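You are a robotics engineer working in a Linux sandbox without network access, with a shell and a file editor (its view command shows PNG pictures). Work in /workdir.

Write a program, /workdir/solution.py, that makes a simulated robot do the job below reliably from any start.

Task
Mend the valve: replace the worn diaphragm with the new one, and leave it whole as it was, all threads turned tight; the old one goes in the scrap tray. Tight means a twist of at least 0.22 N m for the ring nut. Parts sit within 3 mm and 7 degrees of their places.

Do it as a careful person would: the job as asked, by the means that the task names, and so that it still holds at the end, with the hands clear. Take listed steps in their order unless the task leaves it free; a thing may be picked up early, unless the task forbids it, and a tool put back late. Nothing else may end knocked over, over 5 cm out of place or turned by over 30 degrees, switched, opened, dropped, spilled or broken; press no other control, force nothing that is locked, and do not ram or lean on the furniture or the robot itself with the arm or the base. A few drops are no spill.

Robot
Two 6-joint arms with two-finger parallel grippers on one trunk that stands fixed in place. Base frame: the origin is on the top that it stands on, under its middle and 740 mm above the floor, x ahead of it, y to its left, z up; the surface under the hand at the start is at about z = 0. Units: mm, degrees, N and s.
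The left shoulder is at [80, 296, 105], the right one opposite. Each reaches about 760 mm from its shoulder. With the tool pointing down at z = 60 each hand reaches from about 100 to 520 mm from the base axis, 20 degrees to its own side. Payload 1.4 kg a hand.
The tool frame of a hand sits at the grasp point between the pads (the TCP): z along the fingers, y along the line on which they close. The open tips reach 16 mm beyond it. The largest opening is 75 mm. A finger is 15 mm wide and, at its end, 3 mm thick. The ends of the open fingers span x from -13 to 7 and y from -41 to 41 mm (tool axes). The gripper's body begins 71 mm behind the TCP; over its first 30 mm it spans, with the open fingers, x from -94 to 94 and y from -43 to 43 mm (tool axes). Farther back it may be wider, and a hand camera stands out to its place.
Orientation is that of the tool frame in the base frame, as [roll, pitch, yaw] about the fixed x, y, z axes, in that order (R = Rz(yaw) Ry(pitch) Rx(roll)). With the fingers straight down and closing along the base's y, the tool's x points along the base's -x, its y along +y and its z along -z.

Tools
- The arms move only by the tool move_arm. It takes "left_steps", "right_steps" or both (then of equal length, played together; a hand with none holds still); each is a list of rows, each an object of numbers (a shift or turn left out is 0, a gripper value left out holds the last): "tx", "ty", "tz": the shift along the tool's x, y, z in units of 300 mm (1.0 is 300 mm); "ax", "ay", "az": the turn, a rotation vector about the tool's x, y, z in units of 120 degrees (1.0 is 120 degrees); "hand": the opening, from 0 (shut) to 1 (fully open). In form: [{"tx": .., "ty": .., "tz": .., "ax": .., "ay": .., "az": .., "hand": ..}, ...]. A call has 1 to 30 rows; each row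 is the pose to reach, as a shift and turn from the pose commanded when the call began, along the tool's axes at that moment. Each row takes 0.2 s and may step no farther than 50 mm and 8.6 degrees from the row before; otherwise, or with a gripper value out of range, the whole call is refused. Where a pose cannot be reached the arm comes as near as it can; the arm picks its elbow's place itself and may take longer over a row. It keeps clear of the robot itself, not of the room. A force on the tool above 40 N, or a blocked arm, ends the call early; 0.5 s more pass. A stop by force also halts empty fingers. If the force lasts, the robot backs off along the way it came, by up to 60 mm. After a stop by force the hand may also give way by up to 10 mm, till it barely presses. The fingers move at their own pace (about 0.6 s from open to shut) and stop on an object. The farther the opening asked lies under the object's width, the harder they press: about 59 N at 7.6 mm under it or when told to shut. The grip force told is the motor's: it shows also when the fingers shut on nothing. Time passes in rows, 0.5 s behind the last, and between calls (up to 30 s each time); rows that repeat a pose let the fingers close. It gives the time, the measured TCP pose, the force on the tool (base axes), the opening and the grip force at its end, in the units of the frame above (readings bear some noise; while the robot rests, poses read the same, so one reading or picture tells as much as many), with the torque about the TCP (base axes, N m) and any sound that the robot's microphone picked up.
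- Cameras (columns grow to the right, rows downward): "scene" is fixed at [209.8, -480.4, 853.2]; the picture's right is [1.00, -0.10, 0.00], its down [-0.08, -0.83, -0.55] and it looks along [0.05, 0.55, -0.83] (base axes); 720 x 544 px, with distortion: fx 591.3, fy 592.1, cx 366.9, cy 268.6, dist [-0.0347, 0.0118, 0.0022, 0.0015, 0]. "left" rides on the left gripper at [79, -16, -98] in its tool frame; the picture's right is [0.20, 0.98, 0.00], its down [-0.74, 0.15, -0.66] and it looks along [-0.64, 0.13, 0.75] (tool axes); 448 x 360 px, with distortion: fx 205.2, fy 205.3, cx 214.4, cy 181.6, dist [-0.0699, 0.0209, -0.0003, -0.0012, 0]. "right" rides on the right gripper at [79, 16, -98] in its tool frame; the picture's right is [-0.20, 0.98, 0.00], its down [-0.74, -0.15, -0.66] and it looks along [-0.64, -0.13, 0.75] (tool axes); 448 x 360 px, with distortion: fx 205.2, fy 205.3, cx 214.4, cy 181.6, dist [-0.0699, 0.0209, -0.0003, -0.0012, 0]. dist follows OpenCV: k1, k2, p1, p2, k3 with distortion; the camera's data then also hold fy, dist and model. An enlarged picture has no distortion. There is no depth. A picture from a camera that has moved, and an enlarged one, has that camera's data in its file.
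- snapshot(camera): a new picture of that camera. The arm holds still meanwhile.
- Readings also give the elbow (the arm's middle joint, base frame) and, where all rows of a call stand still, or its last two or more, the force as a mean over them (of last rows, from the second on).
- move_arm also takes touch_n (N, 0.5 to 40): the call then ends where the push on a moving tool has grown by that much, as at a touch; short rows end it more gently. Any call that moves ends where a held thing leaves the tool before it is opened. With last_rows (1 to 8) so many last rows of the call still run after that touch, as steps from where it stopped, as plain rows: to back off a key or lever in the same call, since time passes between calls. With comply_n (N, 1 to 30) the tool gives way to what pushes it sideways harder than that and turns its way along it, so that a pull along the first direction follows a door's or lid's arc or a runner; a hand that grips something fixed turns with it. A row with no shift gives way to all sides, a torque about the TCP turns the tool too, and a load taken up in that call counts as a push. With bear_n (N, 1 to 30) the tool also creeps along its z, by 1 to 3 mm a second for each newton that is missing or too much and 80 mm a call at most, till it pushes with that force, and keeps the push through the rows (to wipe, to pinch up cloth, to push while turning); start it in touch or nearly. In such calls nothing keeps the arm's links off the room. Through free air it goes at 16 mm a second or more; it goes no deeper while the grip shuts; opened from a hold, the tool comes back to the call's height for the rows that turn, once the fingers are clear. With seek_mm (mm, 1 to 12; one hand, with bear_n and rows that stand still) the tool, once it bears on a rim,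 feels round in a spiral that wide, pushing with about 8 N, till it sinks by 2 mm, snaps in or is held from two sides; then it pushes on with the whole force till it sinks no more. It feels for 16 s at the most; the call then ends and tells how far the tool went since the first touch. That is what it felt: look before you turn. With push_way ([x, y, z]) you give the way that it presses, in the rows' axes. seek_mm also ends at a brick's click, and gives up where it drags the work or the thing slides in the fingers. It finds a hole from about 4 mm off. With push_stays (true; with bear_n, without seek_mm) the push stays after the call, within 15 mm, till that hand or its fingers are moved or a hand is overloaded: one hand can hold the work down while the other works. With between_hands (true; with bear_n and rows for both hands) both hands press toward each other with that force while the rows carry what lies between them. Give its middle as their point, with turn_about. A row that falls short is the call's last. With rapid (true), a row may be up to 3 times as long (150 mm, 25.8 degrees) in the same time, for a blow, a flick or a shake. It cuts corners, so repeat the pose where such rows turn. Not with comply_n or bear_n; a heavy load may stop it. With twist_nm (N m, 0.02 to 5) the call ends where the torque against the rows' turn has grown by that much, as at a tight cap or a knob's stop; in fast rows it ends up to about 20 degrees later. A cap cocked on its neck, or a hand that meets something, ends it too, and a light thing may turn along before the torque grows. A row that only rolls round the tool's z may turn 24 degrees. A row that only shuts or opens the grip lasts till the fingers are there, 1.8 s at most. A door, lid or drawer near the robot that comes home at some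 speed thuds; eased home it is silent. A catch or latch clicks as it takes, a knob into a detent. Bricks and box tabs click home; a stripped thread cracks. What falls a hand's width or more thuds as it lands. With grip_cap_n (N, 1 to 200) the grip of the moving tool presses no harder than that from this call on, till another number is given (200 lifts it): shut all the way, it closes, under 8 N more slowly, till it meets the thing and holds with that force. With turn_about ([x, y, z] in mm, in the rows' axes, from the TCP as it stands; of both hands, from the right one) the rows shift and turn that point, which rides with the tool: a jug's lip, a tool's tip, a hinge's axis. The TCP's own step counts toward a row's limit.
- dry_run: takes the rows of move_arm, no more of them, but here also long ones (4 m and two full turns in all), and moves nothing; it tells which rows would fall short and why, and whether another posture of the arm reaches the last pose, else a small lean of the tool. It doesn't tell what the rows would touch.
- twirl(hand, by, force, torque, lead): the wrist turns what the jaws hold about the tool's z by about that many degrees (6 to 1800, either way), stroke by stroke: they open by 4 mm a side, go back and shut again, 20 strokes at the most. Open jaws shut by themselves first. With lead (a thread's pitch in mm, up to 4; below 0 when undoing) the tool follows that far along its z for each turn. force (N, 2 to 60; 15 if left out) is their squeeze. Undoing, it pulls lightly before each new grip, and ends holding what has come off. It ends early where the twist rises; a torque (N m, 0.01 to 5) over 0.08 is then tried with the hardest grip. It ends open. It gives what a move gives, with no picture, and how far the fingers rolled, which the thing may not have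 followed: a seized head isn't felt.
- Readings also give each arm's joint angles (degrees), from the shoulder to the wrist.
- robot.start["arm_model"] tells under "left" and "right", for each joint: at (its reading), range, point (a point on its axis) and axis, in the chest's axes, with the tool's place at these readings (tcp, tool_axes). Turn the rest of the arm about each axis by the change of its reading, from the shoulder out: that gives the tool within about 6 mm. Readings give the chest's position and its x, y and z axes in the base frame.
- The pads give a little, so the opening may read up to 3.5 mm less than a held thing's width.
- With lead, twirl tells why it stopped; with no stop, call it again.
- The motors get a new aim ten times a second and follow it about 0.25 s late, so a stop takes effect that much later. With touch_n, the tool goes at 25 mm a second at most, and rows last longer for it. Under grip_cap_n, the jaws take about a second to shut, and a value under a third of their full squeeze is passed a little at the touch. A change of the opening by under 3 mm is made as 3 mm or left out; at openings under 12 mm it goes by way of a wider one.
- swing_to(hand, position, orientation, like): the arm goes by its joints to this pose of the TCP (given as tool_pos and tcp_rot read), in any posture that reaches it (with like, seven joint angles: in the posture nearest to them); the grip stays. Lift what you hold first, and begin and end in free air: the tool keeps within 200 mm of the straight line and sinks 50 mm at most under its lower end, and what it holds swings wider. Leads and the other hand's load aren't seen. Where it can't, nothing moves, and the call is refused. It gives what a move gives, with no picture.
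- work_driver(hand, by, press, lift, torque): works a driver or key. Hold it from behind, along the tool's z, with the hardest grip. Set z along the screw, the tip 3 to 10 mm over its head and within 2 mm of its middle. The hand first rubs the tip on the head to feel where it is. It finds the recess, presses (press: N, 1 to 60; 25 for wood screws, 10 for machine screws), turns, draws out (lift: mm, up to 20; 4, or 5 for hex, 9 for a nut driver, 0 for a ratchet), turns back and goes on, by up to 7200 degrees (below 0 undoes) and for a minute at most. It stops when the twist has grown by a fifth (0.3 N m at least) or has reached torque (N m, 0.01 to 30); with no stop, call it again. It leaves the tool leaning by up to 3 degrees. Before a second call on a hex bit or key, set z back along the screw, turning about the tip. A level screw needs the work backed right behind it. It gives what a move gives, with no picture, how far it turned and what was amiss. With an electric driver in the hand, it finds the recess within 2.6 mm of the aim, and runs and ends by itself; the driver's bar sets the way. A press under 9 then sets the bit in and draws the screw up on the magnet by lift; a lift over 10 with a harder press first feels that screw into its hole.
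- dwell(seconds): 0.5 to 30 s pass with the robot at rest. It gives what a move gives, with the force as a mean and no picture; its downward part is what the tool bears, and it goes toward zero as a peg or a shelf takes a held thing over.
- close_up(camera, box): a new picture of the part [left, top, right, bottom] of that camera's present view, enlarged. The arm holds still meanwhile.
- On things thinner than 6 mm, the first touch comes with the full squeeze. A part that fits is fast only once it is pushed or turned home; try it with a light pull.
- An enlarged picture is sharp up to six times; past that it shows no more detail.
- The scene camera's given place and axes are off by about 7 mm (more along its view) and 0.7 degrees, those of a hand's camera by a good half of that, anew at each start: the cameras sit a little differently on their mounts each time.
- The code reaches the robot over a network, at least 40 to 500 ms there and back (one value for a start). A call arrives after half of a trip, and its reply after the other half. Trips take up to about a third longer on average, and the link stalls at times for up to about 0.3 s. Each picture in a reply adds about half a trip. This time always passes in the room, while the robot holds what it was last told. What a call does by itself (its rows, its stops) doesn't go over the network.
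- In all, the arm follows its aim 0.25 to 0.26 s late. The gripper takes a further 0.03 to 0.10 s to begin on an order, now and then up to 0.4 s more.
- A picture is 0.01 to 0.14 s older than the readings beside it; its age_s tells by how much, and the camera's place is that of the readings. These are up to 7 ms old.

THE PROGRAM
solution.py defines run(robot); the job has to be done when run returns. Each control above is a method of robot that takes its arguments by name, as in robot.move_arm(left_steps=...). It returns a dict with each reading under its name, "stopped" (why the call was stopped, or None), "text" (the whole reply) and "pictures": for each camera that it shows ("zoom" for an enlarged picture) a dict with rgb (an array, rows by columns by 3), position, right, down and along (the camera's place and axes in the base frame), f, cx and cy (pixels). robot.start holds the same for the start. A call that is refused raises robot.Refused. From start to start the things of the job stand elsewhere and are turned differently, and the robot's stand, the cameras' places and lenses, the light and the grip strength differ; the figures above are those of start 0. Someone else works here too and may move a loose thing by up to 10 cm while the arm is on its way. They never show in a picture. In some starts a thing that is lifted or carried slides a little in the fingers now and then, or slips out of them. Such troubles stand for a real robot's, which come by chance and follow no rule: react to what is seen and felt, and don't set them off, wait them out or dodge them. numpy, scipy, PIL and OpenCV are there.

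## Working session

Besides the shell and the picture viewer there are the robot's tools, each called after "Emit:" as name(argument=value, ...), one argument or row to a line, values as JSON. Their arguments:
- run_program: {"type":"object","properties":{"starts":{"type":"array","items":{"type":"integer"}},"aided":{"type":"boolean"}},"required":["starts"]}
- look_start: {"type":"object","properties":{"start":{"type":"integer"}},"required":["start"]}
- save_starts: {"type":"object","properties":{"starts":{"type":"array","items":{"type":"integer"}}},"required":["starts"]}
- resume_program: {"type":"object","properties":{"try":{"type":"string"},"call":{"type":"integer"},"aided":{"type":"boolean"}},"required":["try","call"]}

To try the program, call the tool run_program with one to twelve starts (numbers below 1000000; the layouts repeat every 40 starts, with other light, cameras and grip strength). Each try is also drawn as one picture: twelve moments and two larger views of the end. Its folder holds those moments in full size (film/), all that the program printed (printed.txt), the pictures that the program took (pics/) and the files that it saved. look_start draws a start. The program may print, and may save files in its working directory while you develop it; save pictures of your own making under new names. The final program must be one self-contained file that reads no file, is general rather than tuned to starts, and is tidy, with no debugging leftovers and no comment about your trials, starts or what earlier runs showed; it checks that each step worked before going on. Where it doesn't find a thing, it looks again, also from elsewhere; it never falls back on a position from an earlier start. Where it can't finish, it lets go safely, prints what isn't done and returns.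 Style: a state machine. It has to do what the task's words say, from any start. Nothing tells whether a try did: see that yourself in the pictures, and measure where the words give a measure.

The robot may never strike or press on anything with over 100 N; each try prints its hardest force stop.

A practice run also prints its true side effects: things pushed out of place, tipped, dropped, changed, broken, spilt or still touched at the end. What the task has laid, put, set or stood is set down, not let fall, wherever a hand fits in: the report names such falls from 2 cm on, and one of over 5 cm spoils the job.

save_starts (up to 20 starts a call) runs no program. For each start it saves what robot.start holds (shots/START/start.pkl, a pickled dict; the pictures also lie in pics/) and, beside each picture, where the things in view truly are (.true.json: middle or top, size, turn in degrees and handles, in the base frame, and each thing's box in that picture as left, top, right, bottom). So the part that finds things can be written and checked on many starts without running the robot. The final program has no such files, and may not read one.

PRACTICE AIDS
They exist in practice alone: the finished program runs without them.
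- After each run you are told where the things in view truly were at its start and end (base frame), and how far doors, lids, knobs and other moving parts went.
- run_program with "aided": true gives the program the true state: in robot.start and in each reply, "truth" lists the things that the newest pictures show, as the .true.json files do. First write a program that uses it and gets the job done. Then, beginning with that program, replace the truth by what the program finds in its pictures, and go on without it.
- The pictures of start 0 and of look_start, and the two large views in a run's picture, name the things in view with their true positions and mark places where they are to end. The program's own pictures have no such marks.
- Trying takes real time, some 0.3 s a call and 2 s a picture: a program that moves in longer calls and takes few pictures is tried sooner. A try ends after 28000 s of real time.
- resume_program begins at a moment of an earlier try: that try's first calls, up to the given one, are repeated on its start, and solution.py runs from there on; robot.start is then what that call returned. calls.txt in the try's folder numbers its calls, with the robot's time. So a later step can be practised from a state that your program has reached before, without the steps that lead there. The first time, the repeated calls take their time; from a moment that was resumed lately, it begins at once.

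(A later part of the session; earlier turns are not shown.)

```bash
cd /workdir && grep -v "fit " runs/082_start448/log.txt | awk '/^#37[0-9]/{p=1} /^#427/{p=0} p' | cut -c1-215 | grep -v "TRUTH" | cut -c1-200 | sed -e 's/ lag / L/; s/<tighten//' | head -70
```

```text
#370 [547] l roll<pull_up n1 : at [320.6  21.9  82.7] L[ 1.  -1.1  2.4 -0.4  0.5 -4. ] F [7.0, -1.3, 0.3] M [-0.59, 0.06, 0.05] w 52.8 g 34.8  
#371 [548] l roll<pull_up n1 : at [320.4  21.7  82.5] L[ 1.2 -0.9  2.6 -0.3  0.3 -4. ] F [5.4, 1.2, -0.2] M [-0.45, 0.11, 0.05] w 52.8 g 34.1  
#372 [549] l roll<pull_up n1 : at [320.3  21.6  82.5] L[ 1.3 -0.8  2.6 -0.4  0.4 -3.9] F [7.4, -0.2, 0.1] M [-0.73, 0.02, 0.0] w 52.8 g 33.7  
#373 [550] l roll<pull_up n1 : at [320.3  21.6  82.5] L[ 1.2 -0.8  2.6 -0.4  0.6 -3.9] F [7.0, -1.8, 0.6] M [-0.54, 0.04, 0.14] w 52.8 g 34.7  
#374 [551] l roll<pull_up n1 : at [319.9  21.5  82.7] L[ 1.6 -0.7  2.4 -0.3  0.4 -3.9] F [7.6, 0.5, 0.6] M [-0.59, 0.06, 0.08] w 52.8 g 34.5  
#375 [552] l roll<pull_up n1 : at [319.9  21.5  82.5] L[ 1.6 -0.7  2.6 -0.4  0.8 -3.8] F [6.8, -0.3, 0.8] M [-0.31, 0.1, 0.1] w 52.8 g 34.3  
#376 [553] l roll<pull_up n1 : at [319.7  21.5  82.5] L[ 1.8 -0.7  2.5 -0.2  0.4 -4. ] F [6.6, 0.1, -0.8] M [-0.3, 0.17, 0.04] w 52.8 g 34.7  
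#377 [554] l roll<pull_up n1 : at [319.5  21.7  82.6] L[ 1.9 -0.9  2.3 -0.4  0.5 -3.9] F [5.3, 3.2, -0.1] M [-0.51, 0.05, 0.08] w 52.8 g 34.6  
#378 [554] l roll<pull_up n1 : at [319.5  21.5  82.6] L[ 1.8 -0.6  2.2 -0.3  0.5 -3.9] F [6.7, 2.8, -0.3] M [-0.56, 0.09, 0.06] w 52.8 g 34.9  
#379 [555] l roll<pull_up n1 : at [319.4  21.6  82.6] L[ 1.9 -0.7  2.2 -0.2  0.4 -4. ] F [4.8, 2.9, -0.4] M [-0.4, 0.15, 0.11] w 52.8 g 35.0  
#380 [556] l roll<pull_up n1 : at [319.4  21.6  82.6] L[ 1.9 -0.7  2.2 -0.1  0.3 -4. ] F [5.6, 3.6, 0.7] M [-0.37, 0.14, 0.11] w 52.8 g 34.9  
#381 [557] l roll<pull_up n1 : at [319.2  21.6  82.3] L[ 2.1 -0.7  2.5 -0.5  0.8 -3.7] F [6.0, 2.8, -1.1] M [-0.49, 0.1, 0.05] w 52.8 g 35.3  
#382 [558] l roll<pull_up n1 : at [319.3  21.3  82.4] L[ 1.8 -0.4  2.1 -0.3  0.8 -3.8] F [8.9, -0.3, -0.2] M [-0.65, 0.02, 0.1] w 52.8 g 34.9  
#383 [559] l roll<pull_up n1 : at [319.1  21.4  82.3] L[ 2.  -0.5  2.2 -0.4  0.7 -4. ] F [7.8, 2.2, -0.2] M [-0.42, 0.12, 0.1] w 52.8 g 35.1  
#384 [560] l roll<pull_up n1 : at [319.   21.4  82.3] L[ 2.1 -0.4  2.2 -0.1  0.4 -3.9] F [7.2, 2.7, -0.5] M [-0.43, 0.11, 0.0] w 52.8 g 34.7  
#385 [561] l roll<pull_up n1 : at [319.   21.3  82.4] L[ 2.  -0.3  2.1 -0.1  0.5 -4. ] F [9.4, 2.1, -0.1] M [-0.72, 0.05, 0.05] w 52.8 g 34.7  
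#386 [562] l roll<pull_up n1 : at [319.   21.3  82.3] L[ 2.  -0.3  2.2 -0.2  0.6 -3.9] F [7.6, 2.7, -0.4] M [-0.55, 0.05, 0.07] w 52.8 g 35.2  
#387 [563] l roll<pull_up n1 : at [318.9  21.4  82.3] L[ 2.1 -0.4  2.2 -0.2  0.7 -3.8] F [8.7, 2.2, 0.3] M [-0.51, 0.06, 0.09] w 52.8 g 34.6  
#388 [564] l roll<pull_up n1 : at [318.8  21.4  82.3] L[ 2.2 -0.4  2.1 -0.4  1.1 -3.8] F [8.7, 1.9, 0.3] M [-0.47, 0.09, 0.07] w 52.8 g 35.4  
#389 [565] l roll<pull_up n1 : at [318.7  21.4  82.3] L[ 2.2 -0.4  2.1 -0.2  0.6 -3.9] F [8.6, 1.6, -1.1] M [-0.38, 0.15, 0.07] w 52.8 g 35.3  
#390 [566] l roll<pull_up n1 : at [318.6  21.5  82.5] L[ 2.3 -0.5  1.8 -0.   0.5 -4. ] F [8.6, 3.7, -0.2] M [-0.46, 0.1, 0.03] w 52.8 g 35.3  
#391 [567] l roll<pull_up n1 : at [318.6  21.5  82.5] L[ 2.3 -0.5  1.8  0.   0.4 -4. ] F [8.5, 3.3, 0.3] M [-0.5, 0.06, 0.03] w 52.8 g 35.0  
#392 [568] l roll<pull_up n1 : at [318.4  21.6  82.6] L[ 2.5 -0.6  1.7 -0.3  0.7 -3.7] F [8.3, 4.3, 0.3] M [-0.33, 0.09, 0.08] w 53.1 g 35.1  
#393 [569] l roll<pull_up n1 : at [318.3  21.6  82.7] L[ 2.5 -0.6  1.6 -0.   0.5 -4. ] F [8.1, 4.9, 0.5] M [-0.4, 0.05, 0.08] w 53.1 g 35.2  
#394 [570] l roll<pull_up n1 : at [318.2  21.6  82.7] L[ 2.6 -0.6  1.6 -0.1  0.5 -4. ] F [8.2, 4.9, 0.1] M [-0.39, 0.11, 0.07] w 53.1 g 35.5  
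#395 [570] l roll<pull_up n1 : at [318.1  21.5  83. ] L[ 2.6 -0.5  1.2 -0.2  0.8 -3.7] F [8.2, 6.5, -0.2] M [-0.48, 0.09, 0.05] w 53.1 g 35.7  
#396 [572] l roll<pull_up n1 : at [318.3  21.4  83. ] L[ 2.4 -0.4  1.2  0.   0.6 -4. ] F [9.2, 3.6, 0.1] M [-0.44, 0.08, 0.1] w 53.1 g 35.2  
#397 [572] l roll<pull_up n1 : at [318.1  21.4  83. ] L[ 2.6 -0.4  1.2  0.1  0.5 -4. ] F [9.4, 4.5, -0.2] M [-0.47, 0.11, 0.05] w 53.1 g 35.4  
#398 [574] l roll<pull_up n1 : at [318.1  21.2  83.1] L[ 2.7 -0.2  1.1 -0.2  1.  -3.7] F [10.2, 6.2, -2.1] M [-0.46, 0.05, 0.03] w 53.1 g 35.5  
#399 [574] l roll<pull_up n1 : at [318.   21.3  83.2] L[ 2.8 -0.3  1.   0.   0.6 -3.9] F [9.1, 4.6, -0.1] M [-0.42, 0.14, 0.04] w 53.1 g 35.9  
#400 [575] l roll<pull_up n1 : at [318.1  21.3  83.2] L[ 2.7 -0.3  1.   0.1  0.6 -3.9] F [12.0, 4.5, -0.3] M [-0.52, 0.08, 0.07] w 53.1 g 35.8  
#401 [576] l roll<pull_up n1 : at [317.8  21.3  83.3] L[ 3.  -0.3  0.9 -0.4  1.3 -3.6] F [10.5, 4.0, 0.4] M [-0.31, 0.06, 0.08] w 53.1 g 36.2  
#402 [578] l open<release<straddled n1 : at [289.6  -0.2  82. ] L[31.7 20.4  2.2  2.4 -3.4  2.8] F [1.0, -1.9, -2.0] M [0.06, -0.07, 0.08] w 71.9 g 0.1  
#403 [579] l go<straddled<__exit__ n6 : at [296.7   3.5  92.2] L[25.6 15.3 22.8 -1.7  1.4  4.5] F [-0.4, -0.6, -2.6] M [0.01, -0.09, 0.02] w 71.9 g 0.0  ['left hand out of reach, approached as far 
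Trouble: the left arm was stopped: fell short
#405 [581] l open<free_hand<free_hands n1 : at [296.9   3.2  94.1] L[ 1.8  1.5 -0.1 -0.4  0.4  0.9] F [-0.4, 0.5, -2.2] M [-0.02, -0.04, 0.03] w 74.9 g 0.1  
#406 [582] l shift<free_hand<free_hands n7 : at [297.5   4.2 139.6] L[ 1.2  0.5 30.3  0.   0.5  0.8] F [0.0, 1.5, -2.7] M [-0.04, -0.03, 0.0] w 74.9 g 0.0  ['left hand out of reach, approached as f
#407 [583] r open<free_hand<free_hands n1 : at [ 180.8 -444.3  189.3] L[ 1.3 -1.2  0.7 -0.1 -0.1 -0.2] F [-0.4, -0.8, 0.0] M [0.03, -0.01, 0.03] w 74.9 g 0.1  
#408 [584] r shift<free_hand<free_hands n1 : at [ 180.8 -444.3  189.3] L[ 1.3 -1.2  0.7 -0.1 -0.1 -0.2] F [0.1, -1.7, 0.2] M [-0.02, 0.01, 0.02] w 74.9 g 0.1  
=== STATE TIGHTEN_NUT call 408 real 920 error [('left', array([-0.1, 10.4, -4.4,  1.9, -3.3, -0.8])), ('right', array([ 0. ,  0. , -3.4, -2.4,  3.4, -0. ]))]
#410 [586] l go<cross<travel n2 : at [297.5   4.2 140.2] L[ 0.2 -0.2 36.8  0.1  0.2 -0. ] F [0.8, -1.0, -2.0] M [0.0, -0.03, 0.04] w 74.9 g 0.1  ['left hand out of reach, approached as far as the a
Trouble: the left arm was stopped: fell short
#412 [587] l open<free_hand<free_hands n1 : at [297.6   4.2 140.3] L[-0.1 -0.   2.9  0.1  0.2 -0. ] F [-0.4, -0.8, -1.5] M [-0.04, -0.05, 0.03] w 74.9 g 0.1  
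#413 [588] l shift<free_hand<free_hands n3 : at [297.6   3.7 144.4] L[-0.1  0.5 28.5  0.8  0.6 -0. ] F [3.1, -5.0, 2.0] M [0.03, 0.0, -0.01] w 74.9 g 0.1  ['left hand out of reach, approached as fa
#414 [589] r open<free_hand<free_hands n1 : at [ 180.8 -444.3  189.3] L[ 1.3 -1.2  0.7 -0.1 -0.1 -0.2] F [0.1, -0.8, 0.6] M [-0.02, 0.01, 0.06] w 74.9 g 0.0  
#415 [590] r shift<free_hand<free_hands n1 : at [ 180.8 -444.3  189.3] L[ 1.3 -1.2  0.7 -0.1 -0.1 -0.2] F [-0.8, 0.4, 1.0] M [0.01, -0.01, 0.0] w 74.9 g 0.0  
=== STATE TIGHTEN_NUT call 415 real 927 error [('left', array([-0.1, 10.4, -4.4,  1.9, -3.3, -0.8])), ('right', array([ 0. ,  0. , -3.4, -2.4,  3.4, -0. ]))]
#417 [591] l go<cross<travel n2 : at [296.6   4.7 144.7] L[ 1.2 -1.2 32.9 -0.4 -0.1  0.1] F [0.9, -1.6, -1.7] M [0.0, -0.01, -0.01] w 74.9 g 0.0  ['left hand out of reach, approached as far as the 
Trouble: the left arm was stopped: fell short
#419 [592] l open<free_hand<free_hands n1 : at [296.7   4.7 144.8] L[ 0.  -0.1  2.9 -0.3 -0.1  0.1] F [0.8, -0.2, -1.3] M [-0.01, -0.01, 0.02] w 74.9 g 0.0  
#420 [594] l shift<free_hand<free_hands n3 : at [295.9   4.6 148.3] L[ 0.8 -0.  24.6  0.2  0.3  0.2] F [3.9, -5.5, 1.8] M [0.0, 0.09, -0.06] w 74.9 g 0.0  ['left hand out of reach, approached as fa
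#421 [594] r open<free_hand<free_hands n1 : at [ 180.8 -444.3  189.3] L[ 1.3 -1.2  0.7 -0.1 -0.1 -0.2] F [0.0, 0.6, 0.0] M [0.01, -0.01, -0.01] w 74.9 g 0.0  
#422 [595] r shift<free_hand<free_hands n1 : at [ 180.8 -444.3  189.3] L[ 1.3 -1.2  0.7 -0.1 -0.1 -0.2] F [0.1, 0.2, 0.4] M [0.04, 0.0, 0.0] w 74.9 g 0.0  
=== STATE TIGHTEN_NUT call 422 real 934 error [('left', array([-0.1, 10.4, -4.4,  1.9, -3.3, -0.8])), ('right', array([ 0. ,  0. , -3.4, -2.4,  3.4, -0. ]))]
#424 [597] l go<cross<travel n2 : at [295.8   4.9 150.2] L[ 0.3 -0.5 27.5  0.2  0.2 -0. ] F [2.4, -3.2, 1.0] M [0.0, 0.0, -0.02] w 74.9 g 0.1  ['left hand out of reach, approached as far as the arm
#425 [598] l go<cross<travel n20 : at [295.4   8.3 151.9] L[ 26.9  10.5  32.1 -12.    5.2 124. ] F [-1.2, 1.5, -3.0] M [0.01, 0.0, -0.02] w 74.9 g 0.0  ['left hand out of reach, approached as far a
Trouble: the left arm was stopped: fell short
```

```bash
cd /workdir && grep -v "fit " runs/082_start440/log.txt | awk '/^#18[5-9]/{p=1} /^#212/{p=0} p' | cut -c1-200 | head -50; grep -h "note offsets" runs/082_*/log.txt | awk '{print $NF}' | sort -n | head -5
```

```text
#185 [322] r go<cross<go_home n16 : at [ 175.6 -456.8  193.9] lag [-6.5  1.1 -3.9  0.2  0.3 -0.9] F [1.6, 0.2, 0.0] M [-0.06, -0.01, 0.06] w 23.0 g 0.1  
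#186 [326] l go<cross<travel n15 : at [312.5 231.1  76.4] lag [ 6.1 -0.8 -0.2  0.1 -0.9 -0. ] F [0.3, 0.5, 0.0] M [0.02, 0.12, 0.01] w 30.0 g 0.0  
#187 [327] l go<cross<travel n1 : at [320.6 228.8  72.5] lag [-2.   1.5 -4.8  0.3  0.1 -0. ] F [-0.7, 1.2, 1.2] M [0.01, 0.01, -0.02] w 30.0 g 0.0  
#189 [330] l go<pick<fetch n7 {'touch_n': 15}: at [317.9 218.7  41.1] lag [-2.6  2.1 -3.6  0.8  0.3  0.1] F [0.8, 1.5, 1.0] M [-0.04, 0.08, -0.05] w 30.0 g 0.2  
#191 [332] l shift<pick<fetch n4 {'touch_n': 15}: at [314.8 220.8  24.9] lag [-1.1  1.6 -1.6  0.8  0.3 -0.1] F [0.2, -0.6, 1.5] M [-0.04, 0.09, 0.0] w 30.0 g 0.1  
        TRUTH new diaphragm ([318.0, 216.0, 13.0], 0) -49.0
#192 [334] l grip<pick<fetch n1 {'grip_cap_n': 25}: at [314.5 221.6  23.4] lag [-0.8  0.8 -0.1  0.4  0.2 -0.1] F [-1.4, -0.4, 1.4] M [-0.03, -0.03, -0.04] w 13.0 g 17.5  
        TRUTH new diaphragm ([315.0, 218.0, 38.0], 1) -48.0
#193 [337] l shift<pick<fetch n4 : at [311.8 222.6  49. ] lag [ 1.9 -0.2  6.3  0.1 -0.9 -0.2] F [3.7, -1.3, -1.0] M [0.07, 0.05, 0.03] w 13.0 g 18.2  
     note hold [0.97] [ 0.  0.  0. -0. -0. -0.] 0 0
        TRUTH new diaphragm ([311.0, 102.0, 101.0], 1) -70.0
#195 [340] l go<cross<travel n8 : at [310.  111.5 112.1] lag [-0.6 -0.6 -0.1  0.  -0.1 -0.6] F [-4.5, 3.7, -3.4] M [0.0, 0.0, 0.08] w 13.8 g 0.0  
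Trouble: the left arm was stopped: its hold is lost
        TRUTH new diaphragm ([312.0, 102.0, 101.0], 1) -70.0
        TRUTH new diaphragm ([311.0, 100.0, 75.0], 0) -72.0
#197 [342] l open<free_hand<free_hands n1 : at [310.3 111.  112.4] lag [-0.9 -0.1 -0.4  0.1 -0.  -0.6] F [-1.2, 1.5, -0.4] M [-0.02, -0.02, 0.02] w 28.0 g 0.0  
#198 [344] l shift<free_hand<free_hands n5 : at [310.9 111.2 170.2] lag [-1.5 -0.3 -0.6  0.3  0.2 -0.5] F [-2.1, 2.9, -2.0] M [-0.04, -0.05, 0.04] w 28.0 g 0.1  
#199 [346] l go<cross<travel n7 : at [216.7 182.  191.6] lag [-5.3  3.  -1.6  0.7  0.5 -0.1] F [4.1, -0.6, 3.9] M [-0.04, -0.06, -0.06] w 28.0 g 0.1  
     note in valve new diaphragm [ 0.45  0.11  0.53 -0.1  -0.03  0.  ]
#202 [348] r open<free_hand<free_hands n1 : at [ 174.6 -456.8  194. ] lag [-1.6  0.4 -1.6  0.2  0.2 -0.7] F [0.6, -1.3, 1.9] M [-0.01, 0.0, 0.04] w 37.0 g 0.0  
#203 [349] r shift<free_hand<free_hands n1 : at [ 174.6 -456.8  194. ] lag [-1.6  0.4 -1.6  0.2  0.2 -0.7] F [1.7, -1.7, 2.2] M [-0.02, -0.01, 0.02] w 37.0 g 0.1  
=== STATE FIT_DIAPHRAGM call 203 real 425 error [('left', array([-0.5,  0.1,  2.7,  1.6, -2.7, -0.2])), ('right', array([ 0. , -0. , -4. ,  1.5,  2.5, -0. ]))]
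#205 [352] l go<cross<travel n8 : at [302.9 113.6 136.1] lag [ 7.8 -3.3  0.5 -0.1 -0.8 -0.1] F [-3.9, 2.2, -2.7] M [0.0, 0.02, 0.03] w 31.0 g 0.0  
#206 [353] l go<cross<travel n1 : at [309.6 109.6 130.7] lag [ 1.1  0.7 -2.1  0.2 -0.4 -0.1] F [-1.3, -0.3, 0.2] M [0.03, 0.07, 0.05] w 31.0 g 0.0  
#208 [356] l go<pick<fetch n6 {'touch_n': 15}: at [314.5 108.6 107.2] lag [-3.9  1.7 -5.7  0.4  0.4  0.1] F [1.2, -1.0, 2.1] M [0.05, 0.04, -0.01] w 31.0 g 0.1  
#210 [358] l shift<pick<fetch n4 {'touch_n': 15}: at [311.5 110.   87.9] lag [-2.6  1.2 -0.8  0.1  0.1  0.2] F [1.6, -1.1, 5.0] M [0.11, 0.03, -0.04] w 31.0 g 0.1  
        TRUTH new diaphragm ([311.0, 100.0, 75.0], 1) -72.0
#211 [361] l grip<pick<fetch n1 {'grip_cap_n': 25}: at [311.6 109.3  86.8] lag [-2.7  1.9  0.3  0.4  0.   0. ] F [-1.7, 1.8, 0.2] M [0.0, -0.11, -0.05] w 13.0 g 17.9  
        TRUTH new diaphragm ([307.0, 103.0, 84.0], 2) -72.0
0.62
0.62
0.63
0.63
0.64
```

```bash
cd /workdir; ls; cat src/e_job.py
```

```text
__pycache__
bias.py
build.py
cal.py
col.py
col2.py
colstat.py
dims1.py
dims2.py
dims3.py
drop.py
ed1.py
ed2.py
ed3.py
ed4.py
exp1.py
exp2.py
exp3.py
exp4.py
exp5.py
exp6.py
final_v1.py
flank.py
flank2.py
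flank3.py
fr.py
inl.py
kin.py
lay.py
lg.py
lib0.py
lib1.py
main.py
mk.py
montage.py
nutseq.py
nutyaw.py
nutz.py
off.py
off2.py
off3.py
off4.py
pics
pics.py
plansim.py
proof.py
reg.py
runs
scan.py
seatstat.py
shots
slips.py
snag.py
solution.py
spotstat.py
src
src_ctx6
src_v0
src_v1
start0
sub.py
t1.py
t10.py
t11.py
t2.py
t3.py
t4.py
t5.py
t6.py
t7.py
t8.py
t9.py
t_back.py
t_tight.py
tl.py
unused.py
view
vis0.py
x_b.py
x_lib.py


# ------------------------------------------------------------------------ handling the parts

class Handling(Bench):
    """Taking parts up and putting them down."""

    def review(self, arm, thing, span):
        """Look again at a thing near the hand. Returns whether it is where it was; if not, it is sought."""
        if thing.seated:
            self.sight(arm, span / 4)
            return True
        spread = (span, span, min(span / 2, 6), 1.5, 1.5, thing.twirl)
        found = self.measure(arm.camera, thing.shape, thing.frame, spread, self.around(thing), span)
        if found is not None:
            thing.frame = found
        elif not self.spot(arm.camera, thing):
            self.search(thing)
        return found is not None

    def feel(self, part):
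        if not part.fills(part.holder):
            raise Trouble(f"the {part.name} has left the fingers")

    def check_hold(self, part):
        """Make sure that the part is in the fingers, and see how it sits there; it may have slid or swung."""
        arm = part.holder
        self.feel(part)
        shape, others, held = part.hanging or part.shape, self.around(part), arm.tool @ part.hold
        picture = arm.camera.close_up(apply(held, corners_of(shape)), 16)
        best, score = held, agreement(picture, placed(shape, held), others)
        slides = [(slide, (1, 0.5, 6, 1, 6, 0.01), 5) for slide in (2, 11, 20, 29)]
        for slide, spread, span in [(0, (1, 0.5, 1, 1, 2, 0.01), 0), *slides, (0, (7, 0.5, 7, 2, 12, 0.01), 12)]:
            frame, _ = locate(picture, shape, raised(held, -slide), spread, others, span)
            rival = agreement(picture, placed(shape, frame), others)
            # Depth shows poorly, so a fit far from the known hold has to be clearly better.
            if rival > score + (0.12 if span else 0):
                best, score = frame, rival
            if score > 0.72:
                break
        dev_note("hold", np.array([score]), gap(np.eye(4), inverse(held) @ best), slide, span)  #DEV
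        if score < FOUND:
            raise Trouble(f"the {part.name} is not seen in the fingers")
        part.hold = inverse(arm.tool) @ best

    def grasps(self, part):
        """Each arm, hold and frame in which the part can be taken; the handiest first."""
        for arm, lean in product(self.arms, (LEAN, 3, 27, -12, -25)):
            hold = part.planned_hold(lean)
            frame = self.fitting(arm, part, hold) if part.seated else self.stance(arm, part, hold, part.frame[:3, 3])
            if frame is not None:
                yield arm, hold, frame

    def pick(self, part, arm, hold, frame):
        """Take the part up. If it is not where it was thought, only find it anew; if it slides, put it back."""
        def stand():
            """The part's frame, stood upright about the place where the pads will lie."""
            pads = np.array([0, 0, part.grip - 10])
            return pose(apply(part.frame, pads) - pads, (0, 0, bearing(frame[:3, 0])))

        self.travel(arm, raised(stand(), part.hover) @ inverse(hold), part.opening)
        if not (self.review(arm, part, span=16) and (part.seated or self.has_room(arm, part, hold, stand()))):
            return
        arm.go(raised(stand(), 12) @ inverse(hold), pace=5, touch_n=15)
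        if not self.review(arm, part, span=4):
            return
        arm.check(arm.shift(gap(arm.tool @ hold, stand()) * (1, 1, 1, 0, 0, 0), pace=5, touch_n=15))
        arm.settle(stand(), (1.3, 2.6), hold, tries=2)
        arm.grip(25)
        seated, part.seated = part.seated, False
        part.holder, part.hold = arm, inverse(arm.tool) @ stand()
        part.hold[1, 3] = 0
        self.feel(part)
        if seated:
            self.draw_out(part)
            return
        arm.check(arm.shift((0, 0, 32, 0, 0, 0), pace=8))
        self.check_hold(part)
        if part.slid:
            self.set_down(part, stand())

    def draw_out(self, part):
        """Lift the gripped part out of the valve. If it is held back or slides, it is left on its seat."""
        arm = part.holder
        held_back = arm.glide(self.in_valve(part.entry + 12), part.hold, touch_n=20) and part.fills(arm)
        if not held_back:
            self.check_hold(part)
        if held_back or part.slid:
            arm.glide(self.in_valve(part.seat), part.hold, touch_n=12)
            arm.bear(3)
            self.let_go(part)
            self.seat(part)
        if held_back:
            raise Stuck(f"the {part.name} is held back")

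    def fetch(self, part, target):
        """Get the part into a hand for which target(arm, hold) gives a frame, and return that frame.

        Where one grasp does not serve at both ends, the part is set down on the way.
        """
        for _ in range(8):
            if part.holder:
                frame = target(part.holder, part.hold)
                if frame is not None:
                    return frame
                self.park(part, [arm for arm in self.arms if target(arm, part.planned_hold(LEAN)) is not None][:1])
                continue
            grasps = list(self.grasps(part))
            if not grasps:
                raise Trouble(f"the {part.name} cannot be reached")
            self.pick(part, *next((grasp for grasp in grasps if target(*grasp[:2]) is not None), grasps[0]))
        raise Trouble(f"the {part.name} could not be fetched")

    def let_go(self, part):
        arm = part.holder
        part.frame, part.holder = arm.tool @ part.hold, None
        arm.open(part.width + part.slack)
        arm.check(arm.shift((0, 0, part.hover + 8, 0, 0, 0), pace=8))

    def set_down(self, part, frame):
        """Lower the part from just above the frame until it is felt to stand, and let go."""
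        arm = part.holder
        self.check_hold(part)
        arm.go(raised(frame, 10) @ inverse(part.hold), pace=10)
        arm.bear(3)
        self.feel(part)
        dev_note("stands", gap(frame, arm.tool @ part.hold))  #DEV
        if gap(frame, arm.tool @ part.hold)[2] > 10:
            raise Trouble(f"the {part.name} does not come to stand")
        self.let_go(part)

    def park(self, part, takers):
        arm, frame = part.holder, self.free_spot(part, takers)
        self.travel(arm, raised(frame, 30) @ inverse(part.hold))
        self.set_down(part, frame)
        self.review(arm, part, span=8)

    def take_out(self, part):
        """Stand a part of the valve on the mat."""
        self.fetch(part, lambda arm, hold: hold)
        self.park(part, [self.fitter])

    def scrap(self, part):
        """Stand the part in the tray."""
        tray = self.tray

        def floor():
            return tray.frame[:3, 3] + (0, 0, TRAY_FLOOR)

        for _ in range(6):
            if not part.holder and (abs(apply(inverse(tray.frame), part.frame[:3, 3])) < (50, 40, 25)).all():
                return
            frame = self.fetch(part, lambda arm, hold: self.stance(arm, part, hold, floor(), tray))
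            arm = part.holder
            self.travel(arm, raised(frame, tray.top + 18) @ inverse(part.hold))
            if self.review(arm, tray, span=20):
                frame[:3, 3] = floor()
                arm.go(raised(frame, tray.top + 10) @ inverse(part.hold), pace=10)
                self.set_down(part, frame)
                if not self.review(arm, tray, span=12):
                    self.search(part)
        raise Trouble(f"the {part.name} does not get into the tray")

    def line_up(self, part, entry):
        """Bring the held part to this frame over the valve, by looks at both."""
        arm = part.holder
        for _ in range(5):
            self.sight(arm)
            self.check_hold(part)
            miss = gap(arm.tool @ part.hold, entry)
            if length(miss[:2]) < 1 and abs(miss[2]) < 3.5 and length(miss[3:5]) < 2.5:
                return
            arm.settle(entry, (0.8, 3), part.hold, tries=6, detour=(0, 7, 7))

    def fit(self, part):
        """Put the part on its seat in the valve.

        If it catches on the rim, draw it back and aim anew; if that does not help, set it down for a new grasp.
        """
        seat = self.fetch(part, lambda arm, hold: self.fitting(arm, part, hold))
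        arm, entry = self.fitter, self.in_valve(part.entry + 5)
        self.travel(arm, raised(entry, 7) @ inverse(part.hold))
        allowance = np.eye(4)
        for _ in range(3):
            self.line_up(part, allowance @ entry)
            if not arm.glide(allowance @ seat, part.hold, touch_n=12):
                arm.bear(4)
            self.sight(arm)
            self.feel(part)
            miss = gap(arm.tool @ part.hold, seat)
            dev_note("seated miss", miss)  #DEV
            if abs(miss[2]) < 2.5 and length(miss[:2]) < 5:
                break
            allowance = pose((*np.clip(0.7 * miss[:2], -1.5, 1.5), 0))
            arm.glide(raised(entry, 7), part.hold)
        else:
            self.park(part, [arm])
            raise Trouble(f"the {part.name} does not go home")
        self.let_go(part)
        self.seat(part)
        self.sight(arm)
        found = self.measure(arm.camera, part.shape, part.frame, (2, 2, 3, 3, 3, 0.01), self.around(part), 4)
        dev_note("released", None if found is None else gap(part.frame, found))  #DEV
        if found is not None and (found[2, 3] > part.seat + 4 or tilt(found) > 7):
            part.frame = found
            raise Trouble(f"the {part.name} sits askew")

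    def check_spring(self):
        arm = self.fitter
        self.travel(arm, self.in_valve(165) @ tool_pose((0, 0, 0), 0, LEAN))
        self.sight(arm, 2)
        coils = apply(self.piston.frame, list(product(range(-6, 7, 2), range(-6, 7, 2), range(38, 49))))
        picture = arm.camera.close_up(coils, 15)
        dev_note("spring", picture.shows_mat(coils).mean())  #DEV
        if picture.shows_mat(coils).mean() > 0.85:
            raise Trouble("the spring is not on the piston")

    # ---- after trouble

    def free_hand(self, arm):
        """Open and raise the hand, unless it has a sound hold of a part. What it held counts as lost."""
        part = self.load(arm)
        if part:
            with suppress(Trouble):
                self.check_hold(part)
                return
            if arm.pinching:
                arm.glide(upright(arm.tool @ part.hold), part.hold, touch_n=12)
            part.frame, part.holder = None, None
        arm.open(arm.opening + 14)
        arm.shift((0, 0, max(170 - arm.tool[2, 3], 0), 0, 0, 0), pace=12)
        if part and length(gap(arm.tool, self.body.frame)[:2]) < 30:
            self.look_in_valve(part)

    def look_in_valve(self, part):
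        """Seek the part on its seat and on the rim above it. Returns whether it is there."""
        arm = self.fitter
        self.travel(arm, arm.lookout(arm.heading(self.body.frame[:3, 3])))
        self.sight(arm, 3)
        for height in np.linspace(part.seat, part.entry, 3):
            found = self.measure(arm.camera, part.shape, self.in_valve(height), (4, 4, 6, 10, 10, 0.01),
                                 self.around(part), span=12)
            if found is not None and length(gap(found, self.body.frame)[:2]) < 15:
                part.frame, part.seated = found, True
                dev_note("in valve", part.name, gap(self.in_valve(part.seat), found))  #DEV
                return True
        return False

    def take_stock(self):
        """Seek each part that is lost, or in whose place the scene camera shows nothing but mat."""
        picture = self.scene.snapshot()
        around = np.array([(x, y, 10) for x, y in product(range(-30, 31, 4), repeat=2)])
        for part in self.parts:
            if part.holder or part.seated:
                continue
            if part.frame is None or picture.shows_mat(part.frame[:3, 3] + around).mean() > 0.96:
                part.frame = None
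                if not (self.seek(part, doubt=2) or self.look_in_valve(part)):
                    raise Trouble(f"the {part.name} is not found")

    def empty_hands(self):
        """Set down what is held: on a free spot, or else right where it is."""
        for part in self.parts:
            with suppress(Trouble):
                if part.holder:
                    self.park(part, [])
            with suppress(Trouble):
                if part.holder:
                    part.holder.glide(upright(part.holder.tool @ part.hold), part.hold, touch_n=12)
                    self.let_go(part)


# ---------------------------------------------------------------------------------- the nut

class Nut:
    """Turning the ring nut, with the fingers reaching down on both sides of the cylinder."""

    STROKE = 110  # The wrist rolls this far to each side.
    PITCH = 1.5
    OPENING = 72

    def __init__(self, bench):
        self.bench, self.arm = bench, bench.fitter
        self.level = NUT_TIGHT + 24.5  # Of the TCP: the tips reach the nut, and the jaws' slides clear the cylinder.
        self.free_twists = [0.1]  # What the twist has read while the nut ran freely.

    def over(self, height, roll=0, lean=0):
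        return self.bench.in_valve(height) @ tool_pose((0, 0, 0), -roll, lean)

    @contextmanager
    def straddled(self):
        bench, arm = self.bench, self.arm
        above = self.over(bench.cylinder.seat + bench.cylinder.top + 40, lean=LEAN)
        bench.travel(arm, above, FULL_OPENING)
        bench.sight(arm, 3)
        try:
            arm.go(self.over(115), pace=5, touch_n=15)
            bench.sight(arm)
            arm.settle(self.over(115), (1.5, 4), tries=2)
            arm.check(arm.glide(self.over(self.level + 2), touch_n=15))
            bench.sight(arm)
            yield
        finally:
            self.release(arm.wrist)
            arm.go(self.over(115, arm.wrist), pace=8)
            self.release(0)
            arm.go(above, pace=12)

    def release(self, roll):
        """Let go of the nut and roll the wrist to this angle."""
        arm = self.arm
        if arm.opening < self.OPENING - 5:
            arm.open(self.OPENING)
        if abs(roll - arm.wrist) > 3:
            if arm.tool[2, 3] < self.level - 2:
                arm.shift((0, 0, self.level - arm.tool[2, 3], 0, 0, 0))
            arm.roll(roll - arm.wrist)

    def grip(self, roll, force):
        """Take a new grip with the wrist rolled so far: higher if the jaws are blocked, lower if they pass over."""
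        arm = self.arm
        for _ in range(3):
            self.release(roll)
            arm.settle(self.over(self.level, roll), (1.3, 2.2))
            arm.grip(force)
            if 50 < arm.opening < 57:
                return
            self.level += 3 if arm.opening > 50 else -3
            dev_note("level", self.level)  #DEV
        raise Trouble("the fingers missed the nut")

    def where(self):
        """The nut's pose, seen with the fingers open beside it."""
        bench = self.bench
        self.release(0)
        bench.sight(self.arm)
        others = bench.around(bench.cylinder) + placed(CYLINDER, bench.cylinder.frame)
        guess = bench.in_valve((NUT_TIGHT + NUT_FREE) / 2)
        found = bench.measure(self.arm.camera, NUT, guess, (1, 1, 4, 2, 2, 0.01), others, span=6)
        if found is None:
            raise Trouble("the nut is not seen")
        dev_note("nut", found[:3, 3], tilt(found))  #DEV
        return found

    def is_free(self, height):
        """Whether the gripped nut, thought to be at this height, is near the thread's end and follows a light pull."""
        if height < NUT_FREE - 0.8:
            return False
        arm, before = self.arm, self.arm.tool[2, 3]
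        arm.shift((0, 0, 14, 0, 0, 0), pace=5)
        free = arm.tool[2, 3] - before > 3.5
        dev_note("rise", arm.tool[2, 3] - before)  #DEV
        if free:
            arm.shift((0, 0, 8, 0, 0, 0), pace=5)
        arm.shift((0, 0, -22 if free else -14, 0, 0, 0), pace=5)
        return free

    def undo(self):
        arm, rise = self.arm, self.PITCH * self.STROKE / 360
        with self.straddled():
            height = self.where()[2, 3]
            self.grip(self.STROKE, 40)
            for _ in range(24):
                if self.is_free(height):
                    return
                if arm.wrist < -self.STROKE / 2:
                    self.grip(self.STROKE, 25)
                arm.check(arm.roll(-self.STROKE))
                arm.shift((0, 0, rise, 0, 0, 0))
                height += rise
        raise Trouble("the nut does not come off")

    def run_down(self):
        """Screw the nut on until it resists. Returns whether it is seen to be down by then."""
        arm = self.arm
        for stroke in range(12):
            self.grip(-self.STROKE, 25)
            if stroke == 0:
                arm.shift((0, 0, -4, 0, 0, 0))
            if arm.roll(2 * self.STROKE, pace=12, twist_nm=0.2):
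                found = self.where()
                return found[2, 3] < NUT_TIGHT + 2 and tilt(found) < 4
            self.free_twists.append(arm.twist)
        raise Trouble("the nut does not take the thread")

    def pull_up(self):
        """Creep on until the nut is tight. Returns whether the twist rose gradually, as it does on the nut's seat."""
        self.grip(-self.STROKE, 32)
        twists = []
        for _ in range(2 * self.STROKE // 3):
            self.arm.roll(3)
            twists.append(self.arm.twist - np.median(self.free_twists))
            if twists[-1] > TIGHT_TWIST + TWIST_MARGIN:
                dev_note("pulled", len(twists), (100 * np.array(twists[-16:])).round().astype(int), "%.2f" % np.mean(twists[-11:][:5]))  #DEV
                return np.mean(twists[-11:][:5]) > 0.07
        raise Trouble("the nut does not get tight")

    def offsets(self):
        """How far the cylinder is seen beside the nut's middle, and the nut beside the jaws' middle."""
        arm, guess = self.arm, self.bench.in_valve(NUT_TIGHT)
        barrel = placed(CYLINDER, pose((0, 0, self.bench.cylinder.seat - NUT_TIGHT)))
        picture = arm.camera.close_up(apply(guess, [*corners_of(NUT), (0, 0, 40)]), 6)
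        both, score = locate(picture, NUT + barrel, guess, (3, 3, 3, 1.5, 1.5, 0.01), arm.fingers(), span=4)
        if score < FOUND:
            raise Trouble("the cylinder is not seen in the nut")
        frames = (locate(picture, shape, both, (1, 1, 1, 2, 2, 0.01), arm.fingers() + placed(other, both))[0]
                  for shape, other in ((NUT, barrel), (barrel, NUT)))
        nut, cylinder = (apply(inverse(arm.tool) @ frame, (0, 0, 17)) for frame in frames)
        sideways = np.cross((0, 0, 1), arm.mount[:3, 3] - nut)
        dev_note("offsets", "%.2f %.2f score %.2f" % ((cylinder - nut) @ sideways / length(sideways), nut[1], score))  #DEV
        return (cylinder - nut) @ sideways / length(sideways), nut[1]

    def centre(self, tolerance):
        """Push the loose cylinder to the nut's middle by shutting the jaws lightly on it, from two sides in turn."""
        arm, height, centred = self.arm, self.level + 13, False
        for roll in (-45, 45) * 4:
            self.release(roll)
            arm.settle(self.over(height, roll), (1.5, 2))
            off, step = self.offsets()
            if centred and abs(off) < tolerance:
                return
            for _ in range(6):
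                if abs(off) < tolerance:
                    break
                arm.inch(step)
                arm.grip(6)
                on_nut = arm.opening > 45
                arm.open(58)
                if on_nut:
                    height += 3
                    break
                off = self.offsets()[0]
                step = -off
            centred = abs(off) < tolerance

    def tighten(self):
        """Returns whether the nut is tight and right down; if it is not, it has jammed.

        Over a cylinder that stands off centre, the nut misses its seat and binds on the flange.
        So it is eased, the cylinder is centred, and only then is it pulled up.
        """
        with self.straddled():
            if not any(self.run_down() for _ in range(3)):
                return False
            for tolerance in (0.13, 0.1, 0.08, 0.08):
                self.grip(self.STROKE / 2, 40)
                self.arm.check(self.arm.roll(-self.STROKE))
                with suppress(Trouble):
                    self.centre(tolerance)
                if self.pull_up():
                    break
            return True


# ---------------------------------------------------------------------------------- the job

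class State(Enum):
    """The steps of the job in their order, each named by what it leaves done."""
    SURVEY = "things found"
    UNDO_NUT = "ring nut undone"
    LIFT_CYLINDER = "air cylinder taken off"
    LIFT_PISTON = "piston and spring taken out"
    SCRAP_DIAPHRAGM = "worn diaphragm in the scrap tray"
    FIT_DIAPHRAGM = "new diaphragm fitted"
    FIT_PISTON = "piston fitted"
    CHECK_SPRING = "spring in place"
    FIT_CYLINDER = "air cylinder fitted"
    TIGHTEN_NUT = "ring nut tight"
    WITHDRAW = "hands clear"
    DONE = None

    def onward(self):
        """This state and those that follow it."""
        states = list(State)
        return states[states.index(self):]


class Job:
    """The state machine. A step that meets trouble is tried again from what is then seen."""

    TRIES = 5

    def __init__(self, robot):
        self.bench, self.troubles = Handling(robot), (Trouble, robot.Refused)
        self.state, self.failures = State.SURVEY, Counter()

    def run(self):
        while self.state is not State.DONE:
            dev_state(self)  #DEV
            try:
                self.step()
                print("Done:", self.state.value)
                self.state = self.state.onward()[1]
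            except self.troubles as trouble:
                print("Trouble:", trouble)
                dev_trouble(self)  #DEV
                self.state = self.recover(trouble)

    def step(self):
        bench = self.bench
        if self.state not in (State.SURVEY, State.WITHDRAW):
            bench.take_stock()
        {
            State.SURVEY: self.survey,
            State.UNDO_NUT: lambda: Nut(bench).undo(),
            State.LIFT_CYLINDER: lambda: bench.take_out(bench.cylinder),
            State.LIFT_PISTON: lambda: bench.take_out(bench.piston),
            State.SCRAP_DIAPHRAGM: lambda: bench.scrap(bench.worn),
            State.FIT_DIAPHRAGM: lambda: bench.fit(bench.new),
            State.FIT_PISTON: lambda: bench.fit(bench.piston),
            State.CHECK_SPRING: bench.check_spring,
            State.FIT_CYLINDER: lambda: bench.fit(bench.cylinder),
            State.TIGHTEN_NUT: self.tighten,
            State.WITHDRAW: lambda: bench.go_home(*bench.arms),
        }[self.state]()

    def survey(self):
        bench = self.bench
        bench.go_home(*bench.arms)
        for arm in bench.arms:
            if not arm.calibrate():
                bench.travel(arm, arm.lookout(0))
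                if not arm.calibrate():
                    raise Trouble(f"the {arm.side} camera does not show its fingers")
        bench.find_valve()
        bench.survey()

    def tighten(self):
        nut = Nut(self.bench)
        if not nut.tighten():
            nut.undo()
            raise Jammed("the nut jammed before it was down")

    def recover(self, trouble):
        """Free the hands, and return the state to go on with."""
        self.failures[self.state] += 1
        self.free_hands()
        if self.failures[self.state] >= self.TRIES:
            self.give_up()
            return State.DONE
        if isinstance(trouble, Stuck) and self.state is State.LIFT_CYLINDER:
            return State.UNDO_NUT
        return State.FIT_CYLINDER if isinstance(trouble, Jammed) else self.state

    def free_hands(self):
        for arm in self.bench.arms:
            with suppress(*self.troubles):
                self.bench.free_hand(arm)

    def give_up(self):
        bench = self.bench
        for action in (bench.empty_hands, self.free_hands, lambda: bench.go_home(*bench.arms)):
            with suppress(*self.troubles):
                action()
        print("Not done:", "; ".join(state.value for state in self.state.onward()[:-1]))


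def run(robot):
    robot = DevRobot(robot)  #DEV
    if DEV.get("resume"): return dev_resume(robot).run()  #DEV
    Job(robot).run()
```

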